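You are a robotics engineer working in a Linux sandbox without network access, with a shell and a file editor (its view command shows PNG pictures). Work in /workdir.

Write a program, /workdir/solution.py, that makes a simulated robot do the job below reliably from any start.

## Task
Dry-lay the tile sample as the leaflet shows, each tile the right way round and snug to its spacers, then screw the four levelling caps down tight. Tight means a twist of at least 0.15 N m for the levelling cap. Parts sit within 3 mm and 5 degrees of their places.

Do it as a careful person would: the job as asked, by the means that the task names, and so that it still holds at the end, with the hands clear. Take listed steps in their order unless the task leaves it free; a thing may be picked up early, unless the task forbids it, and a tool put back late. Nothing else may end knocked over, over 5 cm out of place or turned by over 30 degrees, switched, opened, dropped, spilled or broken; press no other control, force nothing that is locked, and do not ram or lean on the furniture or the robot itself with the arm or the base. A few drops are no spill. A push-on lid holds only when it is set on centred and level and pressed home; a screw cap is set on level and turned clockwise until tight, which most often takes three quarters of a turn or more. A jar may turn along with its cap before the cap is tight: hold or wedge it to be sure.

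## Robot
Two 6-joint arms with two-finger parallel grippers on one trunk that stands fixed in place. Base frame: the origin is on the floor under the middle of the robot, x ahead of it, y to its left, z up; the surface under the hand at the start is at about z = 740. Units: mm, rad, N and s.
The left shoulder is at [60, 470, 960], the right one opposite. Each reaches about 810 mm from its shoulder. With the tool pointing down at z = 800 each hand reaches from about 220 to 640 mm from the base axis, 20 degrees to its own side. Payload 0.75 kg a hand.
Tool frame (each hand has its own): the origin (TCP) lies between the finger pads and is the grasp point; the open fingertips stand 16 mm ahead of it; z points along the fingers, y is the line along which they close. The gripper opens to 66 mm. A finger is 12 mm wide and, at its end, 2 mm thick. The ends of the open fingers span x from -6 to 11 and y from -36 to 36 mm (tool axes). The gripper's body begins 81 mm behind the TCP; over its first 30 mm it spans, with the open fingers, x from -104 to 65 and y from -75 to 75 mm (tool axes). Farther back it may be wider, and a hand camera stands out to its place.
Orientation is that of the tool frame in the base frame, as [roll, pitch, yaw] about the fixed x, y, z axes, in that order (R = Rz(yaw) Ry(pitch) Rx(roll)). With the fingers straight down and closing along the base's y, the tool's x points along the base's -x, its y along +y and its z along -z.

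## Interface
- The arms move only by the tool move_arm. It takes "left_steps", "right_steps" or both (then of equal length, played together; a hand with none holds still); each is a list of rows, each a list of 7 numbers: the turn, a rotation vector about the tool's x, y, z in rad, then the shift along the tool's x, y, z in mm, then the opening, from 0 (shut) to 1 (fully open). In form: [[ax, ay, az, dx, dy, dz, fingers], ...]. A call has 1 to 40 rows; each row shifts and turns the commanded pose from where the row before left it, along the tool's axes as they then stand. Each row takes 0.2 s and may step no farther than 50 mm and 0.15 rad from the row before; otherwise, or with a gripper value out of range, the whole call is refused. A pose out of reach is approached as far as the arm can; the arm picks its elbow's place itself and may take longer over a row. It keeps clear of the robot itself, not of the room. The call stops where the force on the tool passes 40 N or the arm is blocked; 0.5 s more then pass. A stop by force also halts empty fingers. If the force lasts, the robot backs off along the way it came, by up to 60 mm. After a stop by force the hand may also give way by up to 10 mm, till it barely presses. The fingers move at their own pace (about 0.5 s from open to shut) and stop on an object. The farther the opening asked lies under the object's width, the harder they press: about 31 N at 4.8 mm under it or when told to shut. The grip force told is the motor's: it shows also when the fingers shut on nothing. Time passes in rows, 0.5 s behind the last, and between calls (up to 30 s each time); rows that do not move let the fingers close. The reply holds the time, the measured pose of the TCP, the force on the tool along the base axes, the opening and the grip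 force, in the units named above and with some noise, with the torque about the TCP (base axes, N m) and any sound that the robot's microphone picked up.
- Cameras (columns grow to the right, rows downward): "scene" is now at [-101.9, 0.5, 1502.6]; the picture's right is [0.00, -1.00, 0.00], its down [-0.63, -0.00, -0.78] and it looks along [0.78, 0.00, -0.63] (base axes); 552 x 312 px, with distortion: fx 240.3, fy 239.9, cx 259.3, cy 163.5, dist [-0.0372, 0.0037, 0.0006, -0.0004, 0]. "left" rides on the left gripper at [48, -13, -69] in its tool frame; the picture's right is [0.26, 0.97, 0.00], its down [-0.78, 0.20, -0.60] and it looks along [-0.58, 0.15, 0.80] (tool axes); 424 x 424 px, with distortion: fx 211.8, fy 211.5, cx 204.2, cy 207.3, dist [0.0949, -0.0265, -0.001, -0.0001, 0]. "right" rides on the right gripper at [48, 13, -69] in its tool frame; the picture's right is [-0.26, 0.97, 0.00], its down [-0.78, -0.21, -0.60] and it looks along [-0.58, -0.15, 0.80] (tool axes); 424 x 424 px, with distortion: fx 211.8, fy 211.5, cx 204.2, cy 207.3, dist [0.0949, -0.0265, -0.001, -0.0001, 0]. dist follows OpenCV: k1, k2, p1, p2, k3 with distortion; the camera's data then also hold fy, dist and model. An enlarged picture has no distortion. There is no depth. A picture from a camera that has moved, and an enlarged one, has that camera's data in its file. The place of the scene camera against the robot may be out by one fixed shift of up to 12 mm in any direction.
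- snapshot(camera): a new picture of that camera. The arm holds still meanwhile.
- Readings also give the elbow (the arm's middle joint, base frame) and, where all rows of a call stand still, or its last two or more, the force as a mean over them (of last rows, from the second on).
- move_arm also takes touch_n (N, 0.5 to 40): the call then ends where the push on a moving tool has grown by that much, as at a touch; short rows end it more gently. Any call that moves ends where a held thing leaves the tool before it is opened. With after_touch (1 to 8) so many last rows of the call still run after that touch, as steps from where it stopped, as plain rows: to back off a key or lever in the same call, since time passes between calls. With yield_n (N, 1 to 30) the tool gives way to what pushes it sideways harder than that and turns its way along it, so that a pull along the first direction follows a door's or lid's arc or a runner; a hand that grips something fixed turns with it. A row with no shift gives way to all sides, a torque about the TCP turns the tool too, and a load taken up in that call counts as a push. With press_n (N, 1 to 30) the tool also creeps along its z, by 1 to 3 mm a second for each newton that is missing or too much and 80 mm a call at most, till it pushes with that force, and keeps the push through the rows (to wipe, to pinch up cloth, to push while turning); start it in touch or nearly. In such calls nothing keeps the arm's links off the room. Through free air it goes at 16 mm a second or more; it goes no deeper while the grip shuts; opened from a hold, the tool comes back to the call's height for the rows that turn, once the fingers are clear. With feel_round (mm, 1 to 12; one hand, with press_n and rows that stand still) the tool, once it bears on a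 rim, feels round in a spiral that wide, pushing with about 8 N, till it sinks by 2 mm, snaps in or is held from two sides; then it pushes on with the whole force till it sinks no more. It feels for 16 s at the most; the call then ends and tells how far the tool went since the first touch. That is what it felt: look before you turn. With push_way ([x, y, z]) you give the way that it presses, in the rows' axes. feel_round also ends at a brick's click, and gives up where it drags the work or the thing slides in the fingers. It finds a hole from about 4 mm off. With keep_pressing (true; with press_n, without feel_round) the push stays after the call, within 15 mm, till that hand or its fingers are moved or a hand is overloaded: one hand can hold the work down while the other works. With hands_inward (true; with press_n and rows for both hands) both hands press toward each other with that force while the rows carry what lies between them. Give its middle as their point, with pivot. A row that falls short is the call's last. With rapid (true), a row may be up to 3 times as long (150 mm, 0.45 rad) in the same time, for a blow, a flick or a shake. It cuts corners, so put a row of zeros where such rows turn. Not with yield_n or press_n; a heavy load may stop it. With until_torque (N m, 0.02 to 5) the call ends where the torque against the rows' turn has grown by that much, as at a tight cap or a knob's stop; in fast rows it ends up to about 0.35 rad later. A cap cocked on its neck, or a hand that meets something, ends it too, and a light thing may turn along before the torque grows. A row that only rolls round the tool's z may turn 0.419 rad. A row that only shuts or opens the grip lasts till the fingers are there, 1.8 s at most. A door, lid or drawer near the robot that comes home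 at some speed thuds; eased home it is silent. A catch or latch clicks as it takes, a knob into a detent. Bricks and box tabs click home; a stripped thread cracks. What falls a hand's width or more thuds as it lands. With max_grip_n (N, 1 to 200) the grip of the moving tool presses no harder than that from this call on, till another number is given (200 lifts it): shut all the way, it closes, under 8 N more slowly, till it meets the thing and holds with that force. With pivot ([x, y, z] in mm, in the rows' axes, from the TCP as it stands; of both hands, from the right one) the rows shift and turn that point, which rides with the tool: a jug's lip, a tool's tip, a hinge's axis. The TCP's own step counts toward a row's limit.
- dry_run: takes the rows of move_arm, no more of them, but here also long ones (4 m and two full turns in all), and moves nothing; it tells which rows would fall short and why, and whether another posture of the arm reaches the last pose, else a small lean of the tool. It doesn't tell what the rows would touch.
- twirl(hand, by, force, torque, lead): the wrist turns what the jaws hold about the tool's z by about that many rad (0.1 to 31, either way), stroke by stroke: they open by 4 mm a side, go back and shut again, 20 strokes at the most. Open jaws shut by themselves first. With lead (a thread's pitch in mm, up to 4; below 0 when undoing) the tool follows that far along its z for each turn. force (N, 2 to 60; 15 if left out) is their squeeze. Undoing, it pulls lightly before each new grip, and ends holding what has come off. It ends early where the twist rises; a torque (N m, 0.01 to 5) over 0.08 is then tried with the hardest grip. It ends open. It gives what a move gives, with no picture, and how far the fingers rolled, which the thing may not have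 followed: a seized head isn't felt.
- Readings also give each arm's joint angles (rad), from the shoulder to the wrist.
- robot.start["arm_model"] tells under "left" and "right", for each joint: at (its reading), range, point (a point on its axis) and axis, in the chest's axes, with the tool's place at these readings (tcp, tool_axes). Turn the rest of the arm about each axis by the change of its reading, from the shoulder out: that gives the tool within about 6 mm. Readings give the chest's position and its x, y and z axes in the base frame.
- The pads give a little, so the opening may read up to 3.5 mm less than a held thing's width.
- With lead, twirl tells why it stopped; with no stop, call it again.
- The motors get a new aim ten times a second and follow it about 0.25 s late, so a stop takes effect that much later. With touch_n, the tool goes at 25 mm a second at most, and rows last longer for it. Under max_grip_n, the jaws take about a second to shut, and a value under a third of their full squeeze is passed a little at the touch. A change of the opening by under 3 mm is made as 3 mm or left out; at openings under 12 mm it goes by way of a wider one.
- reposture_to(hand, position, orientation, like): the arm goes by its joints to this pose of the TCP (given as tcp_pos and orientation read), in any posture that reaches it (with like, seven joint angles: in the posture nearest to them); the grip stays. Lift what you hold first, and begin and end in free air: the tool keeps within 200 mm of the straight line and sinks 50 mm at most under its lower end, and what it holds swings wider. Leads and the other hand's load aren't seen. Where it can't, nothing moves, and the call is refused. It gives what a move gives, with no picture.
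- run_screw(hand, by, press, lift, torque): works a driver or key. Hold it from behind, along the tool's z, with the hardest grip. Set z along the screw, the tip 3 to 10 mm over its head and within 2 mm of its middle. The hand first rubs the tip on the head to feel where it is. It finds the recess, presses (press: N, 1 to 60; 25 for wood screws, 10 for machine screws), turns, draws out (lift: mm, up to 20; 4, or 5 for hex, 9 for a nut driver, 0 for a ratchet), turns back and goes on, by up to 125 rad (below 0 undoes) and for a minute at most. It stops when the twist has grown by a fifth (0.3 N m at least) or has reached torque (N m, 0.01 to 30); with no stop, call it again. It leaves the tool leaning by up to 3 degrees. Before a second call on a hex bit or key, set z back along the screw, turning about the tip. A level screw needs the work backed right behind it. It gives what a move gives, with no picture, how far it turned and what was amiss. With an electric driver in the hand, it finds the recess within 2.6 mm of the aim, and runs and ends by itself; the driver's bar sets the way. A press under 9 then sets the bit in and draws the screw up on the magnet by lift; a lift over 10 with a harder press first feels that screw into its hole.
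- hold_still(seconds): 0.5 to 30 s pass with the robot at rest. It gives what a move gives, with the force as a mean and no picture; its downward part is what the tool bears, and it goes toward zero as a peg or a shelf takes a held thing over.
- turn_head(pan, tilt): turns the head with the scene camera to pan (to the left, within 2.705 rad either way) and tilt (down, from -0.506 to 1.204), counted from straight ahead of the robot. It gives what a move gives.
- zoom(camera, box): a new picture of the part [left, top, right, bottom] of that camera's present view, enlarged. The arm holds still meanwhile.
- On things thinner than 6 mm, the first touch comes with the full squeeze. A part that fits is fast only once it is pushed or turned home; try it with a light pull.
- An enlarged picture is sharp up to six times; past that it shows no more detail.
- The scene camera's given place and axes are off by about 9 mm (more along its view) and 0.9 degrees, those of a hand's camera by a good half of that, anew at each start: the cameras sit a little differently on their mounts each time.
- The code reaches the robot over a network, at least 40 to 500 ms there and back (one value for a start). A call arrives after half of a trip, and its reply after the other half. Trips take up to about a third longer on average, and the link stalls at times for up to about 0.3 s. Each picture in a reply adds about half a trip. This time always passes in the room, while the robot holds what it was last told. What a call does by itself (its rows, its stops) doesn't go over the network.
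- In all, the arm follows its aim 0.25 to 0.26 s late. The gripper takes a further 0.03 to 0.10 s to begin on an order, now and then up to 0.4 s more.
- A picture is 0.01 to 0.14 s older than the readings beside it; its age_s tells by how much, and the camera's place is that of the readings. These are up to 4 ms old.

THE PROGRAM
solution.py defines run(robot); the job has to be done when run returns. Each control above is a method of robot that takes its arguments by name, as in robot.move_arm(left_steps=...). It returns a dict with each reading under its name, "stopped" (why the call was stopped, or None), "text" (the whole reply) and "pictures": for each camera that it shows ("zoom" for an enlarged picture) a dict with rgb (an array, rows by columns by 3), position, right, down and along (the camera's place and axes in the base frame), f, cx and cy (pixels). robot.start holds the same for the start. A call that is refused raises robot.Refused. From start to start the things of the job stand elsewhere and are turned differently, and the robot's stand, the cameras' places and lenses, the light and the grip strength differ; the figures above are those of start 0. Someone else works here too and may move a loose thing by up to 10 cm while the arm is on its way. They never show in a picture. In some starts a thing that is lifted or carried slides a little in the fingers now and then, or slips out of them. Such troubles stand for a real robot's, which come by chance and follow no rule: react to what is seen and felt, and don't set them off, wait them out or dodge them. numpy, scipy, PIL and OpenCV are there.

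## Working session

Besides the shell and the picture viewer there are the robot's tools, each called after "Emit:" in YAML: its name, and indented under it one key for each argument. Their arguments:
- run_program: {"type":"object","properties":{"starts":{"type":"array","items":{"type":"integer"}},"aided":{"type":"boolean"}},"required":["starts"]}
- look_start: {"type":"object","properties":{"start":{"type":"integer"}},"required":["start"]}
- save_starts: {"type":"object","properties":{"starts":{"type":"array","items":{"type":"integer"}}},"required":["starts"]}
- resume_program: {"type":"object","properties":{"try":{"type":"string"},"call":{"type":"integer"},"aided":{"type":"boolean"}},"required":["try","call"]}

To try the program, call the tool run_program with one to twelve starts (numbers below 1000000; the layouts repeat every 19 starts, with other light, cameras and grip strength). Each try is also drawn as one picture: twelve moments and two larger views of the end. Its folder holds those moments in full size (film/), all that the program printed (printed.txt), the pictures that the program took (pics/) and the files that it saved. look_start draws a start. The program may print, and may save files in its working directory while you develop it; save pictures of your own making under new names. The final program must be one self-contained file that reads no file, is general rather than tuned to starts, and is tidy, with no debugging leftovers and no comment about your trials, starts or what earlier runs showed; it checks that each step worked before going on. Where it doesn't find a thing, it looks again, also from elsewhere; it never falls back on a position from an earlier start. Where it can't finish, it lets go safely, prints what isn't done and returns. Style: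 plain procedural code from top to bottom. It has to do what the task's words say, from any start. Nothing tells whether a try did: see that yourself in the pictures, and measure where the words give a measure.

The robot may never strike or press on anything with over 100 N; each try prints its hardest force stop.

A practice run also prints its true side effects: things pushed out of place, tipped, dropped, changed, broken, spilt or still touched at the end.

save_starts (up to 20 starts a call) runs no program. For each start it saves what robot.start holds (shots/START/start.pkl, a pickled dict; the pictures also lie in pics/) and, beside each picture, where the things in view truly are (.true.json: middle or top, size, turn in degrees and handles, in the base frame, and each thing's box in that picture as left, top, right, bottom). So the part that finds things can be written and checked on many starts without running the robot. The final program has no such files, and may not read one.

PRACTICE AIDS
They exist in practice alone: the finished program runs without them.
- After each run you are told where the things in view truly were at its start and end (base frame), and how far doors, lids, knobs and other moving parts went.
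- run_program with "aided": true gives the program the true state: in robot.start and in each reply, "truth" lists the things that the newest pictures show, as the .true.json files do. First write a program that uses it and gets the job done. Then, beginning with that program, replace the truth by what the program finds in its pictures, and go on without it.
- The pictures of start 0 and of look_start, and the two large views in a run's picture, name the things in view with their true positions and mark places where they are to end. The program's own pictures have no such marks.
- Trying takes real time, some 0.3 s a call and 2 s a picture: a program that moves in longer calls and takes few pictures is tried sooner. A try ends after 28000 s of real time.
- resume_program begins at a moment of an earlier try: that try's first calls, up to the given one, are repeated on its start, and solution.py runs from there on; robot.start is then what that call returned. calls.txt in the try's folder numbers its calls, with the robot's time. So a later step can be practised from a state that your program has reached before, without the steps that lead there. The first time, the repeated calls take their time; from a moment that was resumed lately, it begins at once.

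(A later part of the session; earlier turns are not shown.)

```bash
cd /workdir && wc -l src/*.py && cat build.sh && cat dev/r2.py && cat src/a_geom.py
```

```text
  158 src/a_geom.py
  284 src/b_vision.py
  326 src/c_arm.py
  323 src/d_look.py
  251 src/e_plan.py
   89 src/f_carry.py
  180 src/g_slide.py
  103 src/h_cap.py
  109 src/z_main.py
 1823 total
#!/bin/bash
# build.sh [main.py] : dev build
cd /workdir; cat src/[a-z]_*.py dev/devhead.py $1 > solution.py; python3 -c "import ast;ast.parse(open('solution.py').read())"
TRACE = True
_run = run
def run(robot):
    try:
        _run(robot)
    except Exception:
        import traceback; print(traceback.format_exc())
    finally:
        print("\n" * 3000)
"""Dry-lays the tile sample and screws its four levelling caps down.

Lengths are in mm, angles in rad, poses are 4x4 matrices in the base frame.
"""
import collections
import contextlib
import functools
import itertools

import cv2
import numpy as np
from numpy.linalg import inv, norm
from scipy.ndimage import gaussian_filter1d
from scipy.optimize import least_squares
from scipy.spatial.transform import Rotation

DEG = np.pi / 180
QUARTER = np.pi / 2
UP = np.array([0.0, 0.0, 1.0])

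# The kit.
KINDS = ("edge", "corner", "cap")
TABLE_Z = 740.0
BOARD_HALF, BOARD_Z = 130.0, 752.0
TILE_HALF, TILE_THICK, PITCH = 29.0, 16.0, 61.0
FACE_Z = BOARD_Z + TILE_THICK
SPACER_ARM, POST_RADIUS, POST_TOP, THREAD_START, THREAD_PITCH = 12.5, 4.1, 23.0, 9.0, 3.0
CAP_HEIGHT, CAP_RADIUS, KNURL, FLANGE_RADIUS, FLANGE_HEIGHT, BORE_RADIUS = 28.0, 15.05, 0.8, 18.0, 5.9, 4.42

# The robot.
SIDE = {"left": -1, "right": 1}
UPPER_ARM, FOREARM, HAND, ELBOW_SET = 305.85, 300.0, 199.8, 0.196
WRIST_REACH = 599.0
FULL_OPEN = 66.0
TIP = np.array([4.4, 0.0, 15.0])
TIP_HALF_WIDTH = 5.0


# ---------------------------------------------------------------- geometry

def rot_x(a):
    c, s = np.cos(a), np.sin(a)
    return np.array([[1, 0, 0], [0, c, -s], [0, s, c]])


def rot_y(a):
    c, s = np.cos(a), np.sin(a)
    return np.array([[c, 0, s], [0, 1, 0], [-s, 0, c]])


def rot_z(a):
    c, s = np.cos(a), np.sin(a)
    return np.array([[c, -s, 0], [s, c, 0], [0, 0, 1]])


def rotvec(R):
    return Rotation.from_matrix(R[:3, :3]).as_rotvec()


def pose(R=np.eye(3), p=(0, 0, 0)):
    M = np.eye(4)
    M[:3, :3], M[:3, 3] = R, p
    return M


def shift(x, y, z):
    return pose(p=(x, y, z))


def flat(x, y, z, yaw=0.0):
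    return pose(rot_z(yaw), (x, y, z))


def nudge(v):
    """The pose of a shift v[:3] and a rotation vector v[3:6]."""
    return pose(cv2.Rodrigues(np.array(v[3:6], float))[0], v[:3])


def difference(A, B):
    """The nudge that takes A to B, in A's axes."""
    D = inv(A) @ B
    return np.r_[D[:3, 3], rotvec(D)]


def apply(M, P):
    return np.asarray(P, float) @ M[:3, :3].T + M[:3, 3]


def wrap(a):
    return (a + np.pi) % (2 * np.pi) - np.pi


def yaw_of(M):
    return np.arctan2(M[1, 0], M[0, 0])


def tilt_of(M):
    return np.arccos(np.clip(M[2, 2], -1, 1))


def leaning(heading, lean):
    """Tool axes with the fingers down, closing level, their tips leaning towards the heading."""
    return rot_z(heading) @ rot_y(-lean) @ np.diag([-1.0, 1.0, -1.0])


def heading_of(M):
    return np.arctan2(-M[0, 1], M[1, 1])


def tool_at(point, R, in_tool=TIP):
    """The tool pose with axes R that puts a point of the tool at a point of the room."""
    return pose(R, np.asarray(point, float) - R @ in_tool)


# ---------------------------------------------------------------- arm kinematics

def shoulder(hand):
    return np.array([60.0, -470.0 * SIDE[hand], 960.0])


def bearing(hand, point):
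    d = np.asarray(point)[:2] - shoulder(hand)[:2]
    return np.arctan2(d[1], d[0])


def forward(hand, q):
    s = SIDE[hand]
    upper = rot_z(s * q[0]) @ rot_y(q[1] + ELBOW_SET - QUARTER)
    fore = rot_z(s * q[0]) @ rot_y(q[1] + q[2] - QUARTER)
    tool = fore @ rot_x(s * q[3]) @ rot_y(q[4]) @ rot_x(s * q[5])
    p = shoulder(hand) + UPPER_ARM * upper[:, 0] + FOREARM * fore[:, 0] + HAND * tool[:, 0]
    return pose(tool @ rot_y(QUARTER), p)


def wrist_of(M):
    return M[:3, 3] - HAND * M[:3, 2]


def joints_for(hand, M):
    s = SIDE[hand]
    w = wrist_of(M) - shoulder(hand)
    d = norm(w)
    bend = np.arccos(np.clip((d * d - UPPER_ARM ** 2 - FOREARM ** 2) / (2 * UPPER_ARM * FOREARM), -1, 1))
    rise = np.arcsin(w[2] / d) + np.arctan2(FOREARM * np.sin(bend), UPPER_ARM + FOREARM * np.cos(bend))
    waist, lift, elbow = np.arctan2(w[1], w[0]), QUARTER - ELBOW_SET - rise, bend + ELBOW_SET
    W = (rot_z(waist) @ rot_y(lift + elbow - QUARTER)).T @ M[:3, :3] @ rot_y(-QUARTER)
    return np.array([s * waist, lift, elbow, s * np.arctan2(W[1, 0], -W[2, 0]),
                     np.arccos(np.clip(W[0, 0], -1, 1)), s * np.arctan2(W[0, 1], W[0, 2])])


def jacobian(hand, q, in_tool=TIP):
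    """How a point of the tool shifts and the tool turns with each joint, in base axes."""
    M = forward(hand, q)
    columns = []
    for step in np.eye(6) * 1e-5:
        N = forward(hand, q + step)
        columns.append(np.r_[apply(N, in_tool) - apply(M, in_tool), rotvec(N[:3, :3] @ M[:3, :3].T)])
    return np.array(columns).T / 1e-5
```

```bash
cd /workdir && cat src/b_vision.py
```

```text
# ---------------------------------------------------------------- what the parts look like

COLOURS = {"teal": (62, 104, 98), "cream": (212, 188, 156), "yellow": (215, 155, 52), "red": (166, 79, 54),
           "board": (150, 158, 130), "screw": (48, 46, 42), "wood": (140, 108, 78), "side": (70, 76, 58),
           "tile side": (66, 60, 48), "cap": (195, 48, 42), "cap side": (115, 24, 20), "bore": (50, 12, 10)}
RINGS = ((74.0, "teal", "cream"), (78.25, "cream", "teal"), (83.25, "teal", "cream"))
STARS = ((70.25, 18.08, "cream", "teal"), (60.2, 14.15, "yellow", "cream"))
FANS = ((13.2, "teal", "cream"), (20.28, "cream", "red"), (34.27, "red", "cream"))
DOT_RADIUS, SCREW_AT, SCREW_RADIUS = 13.17, 118.3, 3.8
HOME = {"centre": (0, 0), "edge": (PITCH, 0), "corner": (PITCH, PITCH)}


def log_colour(rgb):
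    return np.log(np.asarray(rgb, np.float32) + 8)


def marks(points, tangents, left, right):
    """Rows of point, tangent, log colour step from left to right, and whether only hue or only size of the step counts.

    No colour on the right stands for anything less red; the two sides of a cap's fold may be lit either way.
    """
    step = log_colour(COLOURS[right]) - log_colour(COLOURS[left]) if right else np.array([-0.6, 0.3, 0.3])
    n = len(points)
    return np.c_[points, tangents, np.tile(np.r_[step, right is None, right == "cap side"], (n, 1))]


def line_marks(a, b, left, right, n):
    a, b = np.array(a, float), np.array(b, float)
    return marks(a + (np.arange(n)[:, None] + 0.5) / n * (b - a), np.tile((b - a) / norm(b - a), (n, 1)), left, right)


def arc_marks(centre, radius, start, end, inside, outside, n):
    a = (start + (end - start) * (np.arange(n) + 0.5) / n) * DEG
    return marks(np.array(centre) + radius * np.c_[np.cos(a), np.sin(a), 0 * a],
                 np.c_[-np.sin(a), np.cos(a), 0 * a], inside, outside)


def moved_marks(M, E):
    return np.c_[apply(M, E[:, :3]), E[:, 3:6] @ M[:3, :3].T, E[:, 6:]]


def star_marks(origin, start, end, n):
    rows = []
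    for tip, notch, inside, outside in STARS:
        a, b = (np.array([x - origin, notch * (tip - x) / (tip - notch), 0])
                for x in (max(start, notch + 1.5), min(end, tip - 5)))
        rows += [line_marks(b, a, inside, outside, n), line_marks(a * (1, -1, 1), b * (1, -1, 1), inside, outside, n)]
    return rows


def board_marks():
    rim, low = BOARD_HALF, -TILE_THICK
    quarter = np.vstack(star_marks(0, 0, 27.5, 6) + [
        arc_marks((0, 0, 0), DOT_RADIUS, 0, 90, "red", "yellow", 8),
        arc_marks((SCREW_AT, SCREW_AT, low + 0.35), SCREW_RADIUS, 0, 360, "screw", "board", 10),
        line_marks((rim, 4 - rim, low), (rim, rim - 4, low), "board", "wood", 22),
        line_marks((rim, 4 - rim, low), (rim, rim - 4, low), "board", "side", 14)])
    return np.vstack([moved_marks(flat(0, 0, 0, k * QUARTER), quarter) for k in range(4)])


# A tile's frame is at the middle of its face; x points out of the pattern, for a corner tile y as well.
MARKS = {
    "centre": board_marks(),
    "edge": np.vstack(star_marks(PITCH, 33.5, 99, 12)
                      + [arc_marks((-PITCH, 0, 0), r, -18.5, 18.5, a, b, 20) for r, a, b in RINGS]),
    "corner": np.vstack([arc_marks((-PITCH, -PITCH, 0), r, 27, 63, a, b, 18) for r, a, b in RINGS]
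                        + [arc_marks((TILE_HALF, TILE_HALF, 0), r, 188, 262, a, b, int(0.7 * r)) for r, a, b in FANS]),
}


def cap_marks(seen_from):
    """Edges of a cap, whose frame is at the middle of its top, as seen from a point given in that frame."""
    low, ledge = -CAP_HEIGHT, FLANGE_HEIGHT - CAP_HEIGHT
    side = np.arccos(min(1.0, CAP_RADIUS / max(norm(seen_from[:2]), 1e-6)))
    near = min(side / DEG, 75.0)
    rows = [arc_marks((0, 0, 0), CAP_RADIUS, -near, near, "cap", "cap side", 20),
            arc_marks((0, 0, 0), CAP_RADIUS, 105, 255, "cap", None, 20),
            arc_marks((0, 0, 0), BORE_RADIUS, 0, 360, "bore", "cap", 16),
            arc_marks((0, 0, low), FLANGE_RADIUS, -near, near, "cap", None, 24),
            arc_marks((0, 0, ledge), FLANGE_RADIUS, -near, near, "cap", "cap side", 20)]
    x, y = CAP_RADIUS * np.cos(side), CAP_RADIUS * np.sin(side)
    rows += [line_marks((x, y, -12), (x, y, -1), "cap", None, 6), line_marks((x, -y, -1), (x, -y, -12), "cap", None, 6)]
    return moved_marks(flat(0, 0, 0, np.arctan2(seen_from[1], seen_from[0])), np.vstack(rows))


def pattern(x, y):
    """The colours of the finished sample at points counted from its middle."""
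    rgb = np.empty(x.shape + (3,), np.float32)
    rgb[:] = COLOURS["cream"]
    far, near = np.maximum(abs(x), abs(y)), np.minimum(abs(x), abs(y))
    for r, inside, _ in RINGS[::-1]:
        rgb[np.hypot(x, y) < r] = COLOURS[inside]
    for r, inside, _ in FANS[::-1]:
        rgb[np.hypot(far - PITCH - TILE_HALF, near - PITCH - TILE_HALF) < r] = COLOURS[inside]
    for tip, notch, inside, _ in STARS:
        rgb[near < notch * (tip - far) / (tip - notch)] = COLOURS[inside]
    rgb[np.hypot(x, y) < DOT_RADIUS] = COLOURS["red"]
    return rgb


def rim_marks(kind, seen_from):
    """The edges between a tile's face and those of its sides that are seen from a point given in its frame."""
    rim = TILE_HALF + 0.25
    side = line_marks((rim, 2 - rim, -0.35), (rim, rim - 2, -0.35), "cream", "tile side", 14)
    E = np.vstack([side[:0]] + [moved_marks(flat(0, 0, 0, k * QUARTER), side) for k in range(4)
                                if rot_z(k * QUARTER)[:, 0] @ seen_from > rim + 0.4 * seen_from[2]])
    face = pattern(*(0.96 * E[:, :2] + HOME[kind]).T)
    E[:, 6:9] = log_colour(COLOURS["tile side"]) - log_colour(face)
    E[(face == COLOURS["teal"]).all(1), 6:10] = 0.56, -0.24, -0.32, True
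    return E


# ---------------------------------------------------------------- measuring in pictures

def given_camera(pic):
    u, _, v = np.linalg.svd(np.c_[pic["right"], pic["down"], pic["along"]])
    return pose(u @ v, pic["position"])


def project(pic, P):
    """Pixels of points given in the camera's frame."""
    z = np.maximum(P[..., 2], 1e-3)
    x, y = P[..., 0] / z, P[..., 1] / z
    if pic.get("dist") is not None:
        k1, k2, p1, p2, k3 = pic["dist"]
        r2 = np.minimum(x * x + y * y, 3.0)
        g = 1 + r2 * (k1 + r2 * (k2 + r2 * k3))
        x, y = x * g + 2 * p1 * x * y + p2 * (r2 + 2 * x * x), y * g + p1 * (r2 + 2 * y * y) + 2 * p2 * x * y
    return np.stack([pic["cx"] + pic["f"] * x, pic["cy"] + pic.get("fy", pic["f"]) * y], -1)


def sample(pic, uv, border=cv2.BORDER_REPLICATE):
    uv = np.clip(uv, -1e4, 1e4).astype(np.float32)
    return cv2.remap(pic["rgb"].astype(np.float32), uv[..., 0], uv[..., 1], cv2.INTER_LINEAR, borderMode=border)


def in_sight(pic, P, uv):
    """Which points, given in the camera's frame and as pixels, are in the picture and not behind a finger."""
    rows, columns = pic["rgb"].shape[:2]
    inside = (uv > 3).all(1) & (uv < (columns - 4, rows - 4)).all(1) & (P[:, 2] > 0.55 * norm(P, axis=1))
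    if "hidden" in pic:
        u, v = np.round(uv[inside]).astype(int).T
        inside[inside] = pic["hidden"][v, u] == 0
    return inside


def find_edges(pic, M, E, reach):
    """Seeks each mark of a model at pose M (camera frame) across its edge; gives hit, pixel and normal."""
    P = apply(M, E[:, :3])
    uv = project(pic, P)
    t = project(pic, P + 0.1 * E[:, 3:6] @ M[:3, :3].T) - uv
    t /= norm(t, axis=1, keepdims=True) + 1e-12
    n = np.c_[-t[:, 1], t[:, 0]]
    s = np.arange(-2 * (int(reach) + 4), 2 * (int(reach) + 4) + 1) / 2
    across = uv[:, None] + s[None, :, None] * n[:, None]
    profile = sum(sample(pic, across + k * t[:, None]) for k in (-1, 0, 1)) / 3
    logs = log_colour(profile)
    step = np.zeros_like(logs)
    step[:, 3:-3] = logs[:, 6:] - logs[:, :-6]
    hue_only = E[:, 9] > 0
    step[hue_only] -= step[hue_only].mean(2, keepdims=True)
    size = norm(E[:, 6:9], axis=1)[:, None]
    along = (step * E[:, None, 6:9]).sum(2) / size
    along = np.where(E[:, 10:11] > 0, abs(along), along)
    slope = norm(gaussian_filter1d(profile, 1.5, axis=1, order=1), axis=2)
    ok = np.zeros(slope.shape, bool)
    ok[:, 1:-1] = (slope[:, 1:-1] > slope[:, :-2]) & (slope[:, 1:-1] >= slope[:, 2:])
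    ok &= (along > np.where(hue_only, 0.7, 0.82)[:, None] * norm(step, axis=2)) & (abs(s) <= reach)
    ok &= (along > 0.25 * size) & (along < 2.2 * size)
    i = np.arange(len(E))
    j = np.where(ok, np.minimum(along / size, 0.7) - 0.3 * abs(s) / reach, -9).argmax(1).clip(1, len(s) - 2)
    before, peak, after = slope[i, j - 1], slope[i, j], slope[i, j + 1]
    found = uv + (s[j] + 0.25 * (before - after) / np.minimum(before - 2 * peak + after, -1e-6))[:, None] * n
    return ok[i, j] & in_sight(pic, P, found), found, n


def fit_marks(pic, camera, M, E, spread, reaches):
    """Moves pose M, within its spread, till its marks lie on the picture's edges.

    Gives the pose, which marks were matched, and the pose's covariance.
    """
    spread = np.maximum(np.array(spread, float), 1e-6)
    seen = inv(camera) @ M
    x = np.zeros(6)

    def misses(x, points, found, n):
        return ((project(pic, apply(seen @ nudge(x * spread), points)) - found) * n).sum(1)

    for reach in reaches:
        hit, found, n = find_edges(pic, seen @ nudge(x * spread), E, reach)
        data = E[hit, :3], found[hit], n[hit]
        for scale in (reach / 2, reach / 3, reach / 5, reach / 5):
            e = misses(x, *data)
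            J = np.array([misses(x + d, *data) - e for d in np.eye(6) * 1e-3]).T / 1e-3
            w = 1 / (1 + (e / scale) ** 2) / 0.7 ** 2
            H = J.T @ (J * w[:, None]) + np.eye(6)
            x = x - np.linalg.solve(H, J.T @ (w * e) + x)
    hit[hit] = abs(misses(x, *data)) < 0.4 * reach
    return M @ nudge(x * spread), hit, inv(H) * np.outer(spread, spread)


def plan_view(pic, camera, middle, half, scale):
    """The picture as seen from above on the level of 'middle'; rows run along y, columns along x."""
    xs, ys = (middle[k] + scale * np.arange(-int(half[k] / scale), int(half[k] / scale) + 1) for k in (0, 1))
    X, Y = np.meshgrid(xs, ys)
    P = apply(inv(camera), np.dstack([X, Y, np.full(X.shape, middle[2])]))
    return xs, ys, sample(pic, project(pic, P), cv2.BORDER_CONSTANT)


def colour_features(rgb):
    logs = log_colour(rgb)
    return np.dstack([logs[..., 0] - logs[..., 1], logs[..., 1] - logs[..., 2], 0.6 * logs[..., 1]])


def peaks(score, count, gap):
    score = score.copy()
    for _ in range(count):
        i, j = np.unravel_index(score.argmax(), score.shape)
        yield i, j, score[i, j]
        score[max(0, i - gap):i + gap + 1, max(0, j - gap):j + gap + 1] = -9


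def tile_candidates(pic, camera, kind, middle, half, yaws, count, scale=1.5):
    """Likely poses of a tile, by matching its pattern in a plan view."""
    xs, ys, rgb = plan_view(pic, camera, middle, np.add(half, TILE_HALF), scale)
    features = colour_features(rgb)
    lit = rgb.max(2) > 38
    if not lit.any():
        return []
    features[~lit] = features[lit].mean(0)
    features = cv2.GaussianBlur(features, (0, 0), 1.2 / scale)
    k = int(24 / scale)
    X, Y = np.meshgrid(*[scale * np.arange(-k, k + 1)] * 2)
    scores = []
    for yaw in yaws:
        c, s = np.cos(yaw), np.sin(yaw)
        x, y = (np.clip(v, -TILE_HALF, TILE_HALF) for v in (c * X + s * Y, c * Y - s * X))
        template = cv2.GaussianBlur(colour_features(pattern(x + HOME[kind][0], y + HOME[kind][1])), (0, 0), 1.5 / scale)
        scores.append(cv2.matchTemplate(features, template, cv2.TM_CCOEFF_NORMED))
    scores = np.array(scores)
    return [flat(xs[j + k], ys[i + k], middle[2], yaws[scores[:, i, j].argmax()])
            for i, j, value in peaks(scores.max(0), count, k) if value > 0.3]


def cap_candidates(pic, camera, middle, half, count):
    """Likely poses of upright caps, by matching their outline with what is deep red in a plan view."""
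    xs, ys, rgb = plan_view(pic, camera, middle, np.add(half, 70), 1.0)
    red = (colour_features(rgb)[..., 0] > 0.95).astype(np.float32)
    poses = []
    _, labels, stats, centres = cv2.connectedComponentsWithStats(red.astype(np.uint8))
    for label in 1 + np.argsort(-stats[1:, 4])[:count]:
        if stats[label, 4] < 250:
            break
        ray = np.r_[centres[label] + (xs[0], ys[0]), middle[2]] - camera[:3, 3]
        foot = np.clip(ray[:2] * CAP_HEIGHT / (ray[2] - CAP_HEIGHT), -42, 42)
        X, Y = np.meshgrid(*[np.arange(-60.0, 61)] * 2)
        outline = np.hypot(X - foot[0], Y - foot[1]) < FLANGE_RADIUS - 1
        for t in np.linspace(0, 1, 8):
            outline |= np.hypot(X - t * foot[0], Y - t * foot[1]) < CAP_RADIUS
        score = cv2.filter2D((labels == label).astype(np.float32), -1, outline / np.float32(outline.sum()),
                             borderType=cv2.BORDER_CONSTANT)
        n = max(1, int(round(stats[label, 4] / outline.sum())))
        poses += [flat(xs[j], ys[i], middle[2]) for i, j, _ in peaks(score, n, 28)]
    return poses


def marks_of(kind, M, camera):
    eye = apply(inv(M), camera[:3, 3])
    if kind == "cap":
        return cap_marks(eye)
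    return np.vstack([MARKS[kind], rim_marks(kind, eye)]) if kind != "centre" and eye[2] < 80 else MARKS[kind]


def fit_part(pic, camera, kind, M, spread, reach_mm=6.0, least_in_sight=0.5):
    """Fits a tile, a cap or the board; gives the pose, the share of its visible marks matched and the covariance."""
    pixels_per_mm = pic["f"] / max(apply(inv(camera), M[:3, 3])[2], 30.0)
    reach = float(np.clip(reach_mm * pixels_per_mm, 3, 24))
    finest = max(2.0, KNURL * pixels_per_mm * (kind == "cap"))
    reaches = [r for r in (reach, reach / 2, reach / 4) if r > 1.25 * finest] + [1.25 * finest, finest]
    E = marks_of(kind, M, camera)
    M, hit, covariance = fit_marks(pic, camera, M, E, spread, reaches)
    P = apply(inv(camera) @ M, E[:, :3])
    return M, hit.sum() / max(in_sight(pic, P, project(pic, P)).sum(), least_in_sight * len(E)), covariance
```

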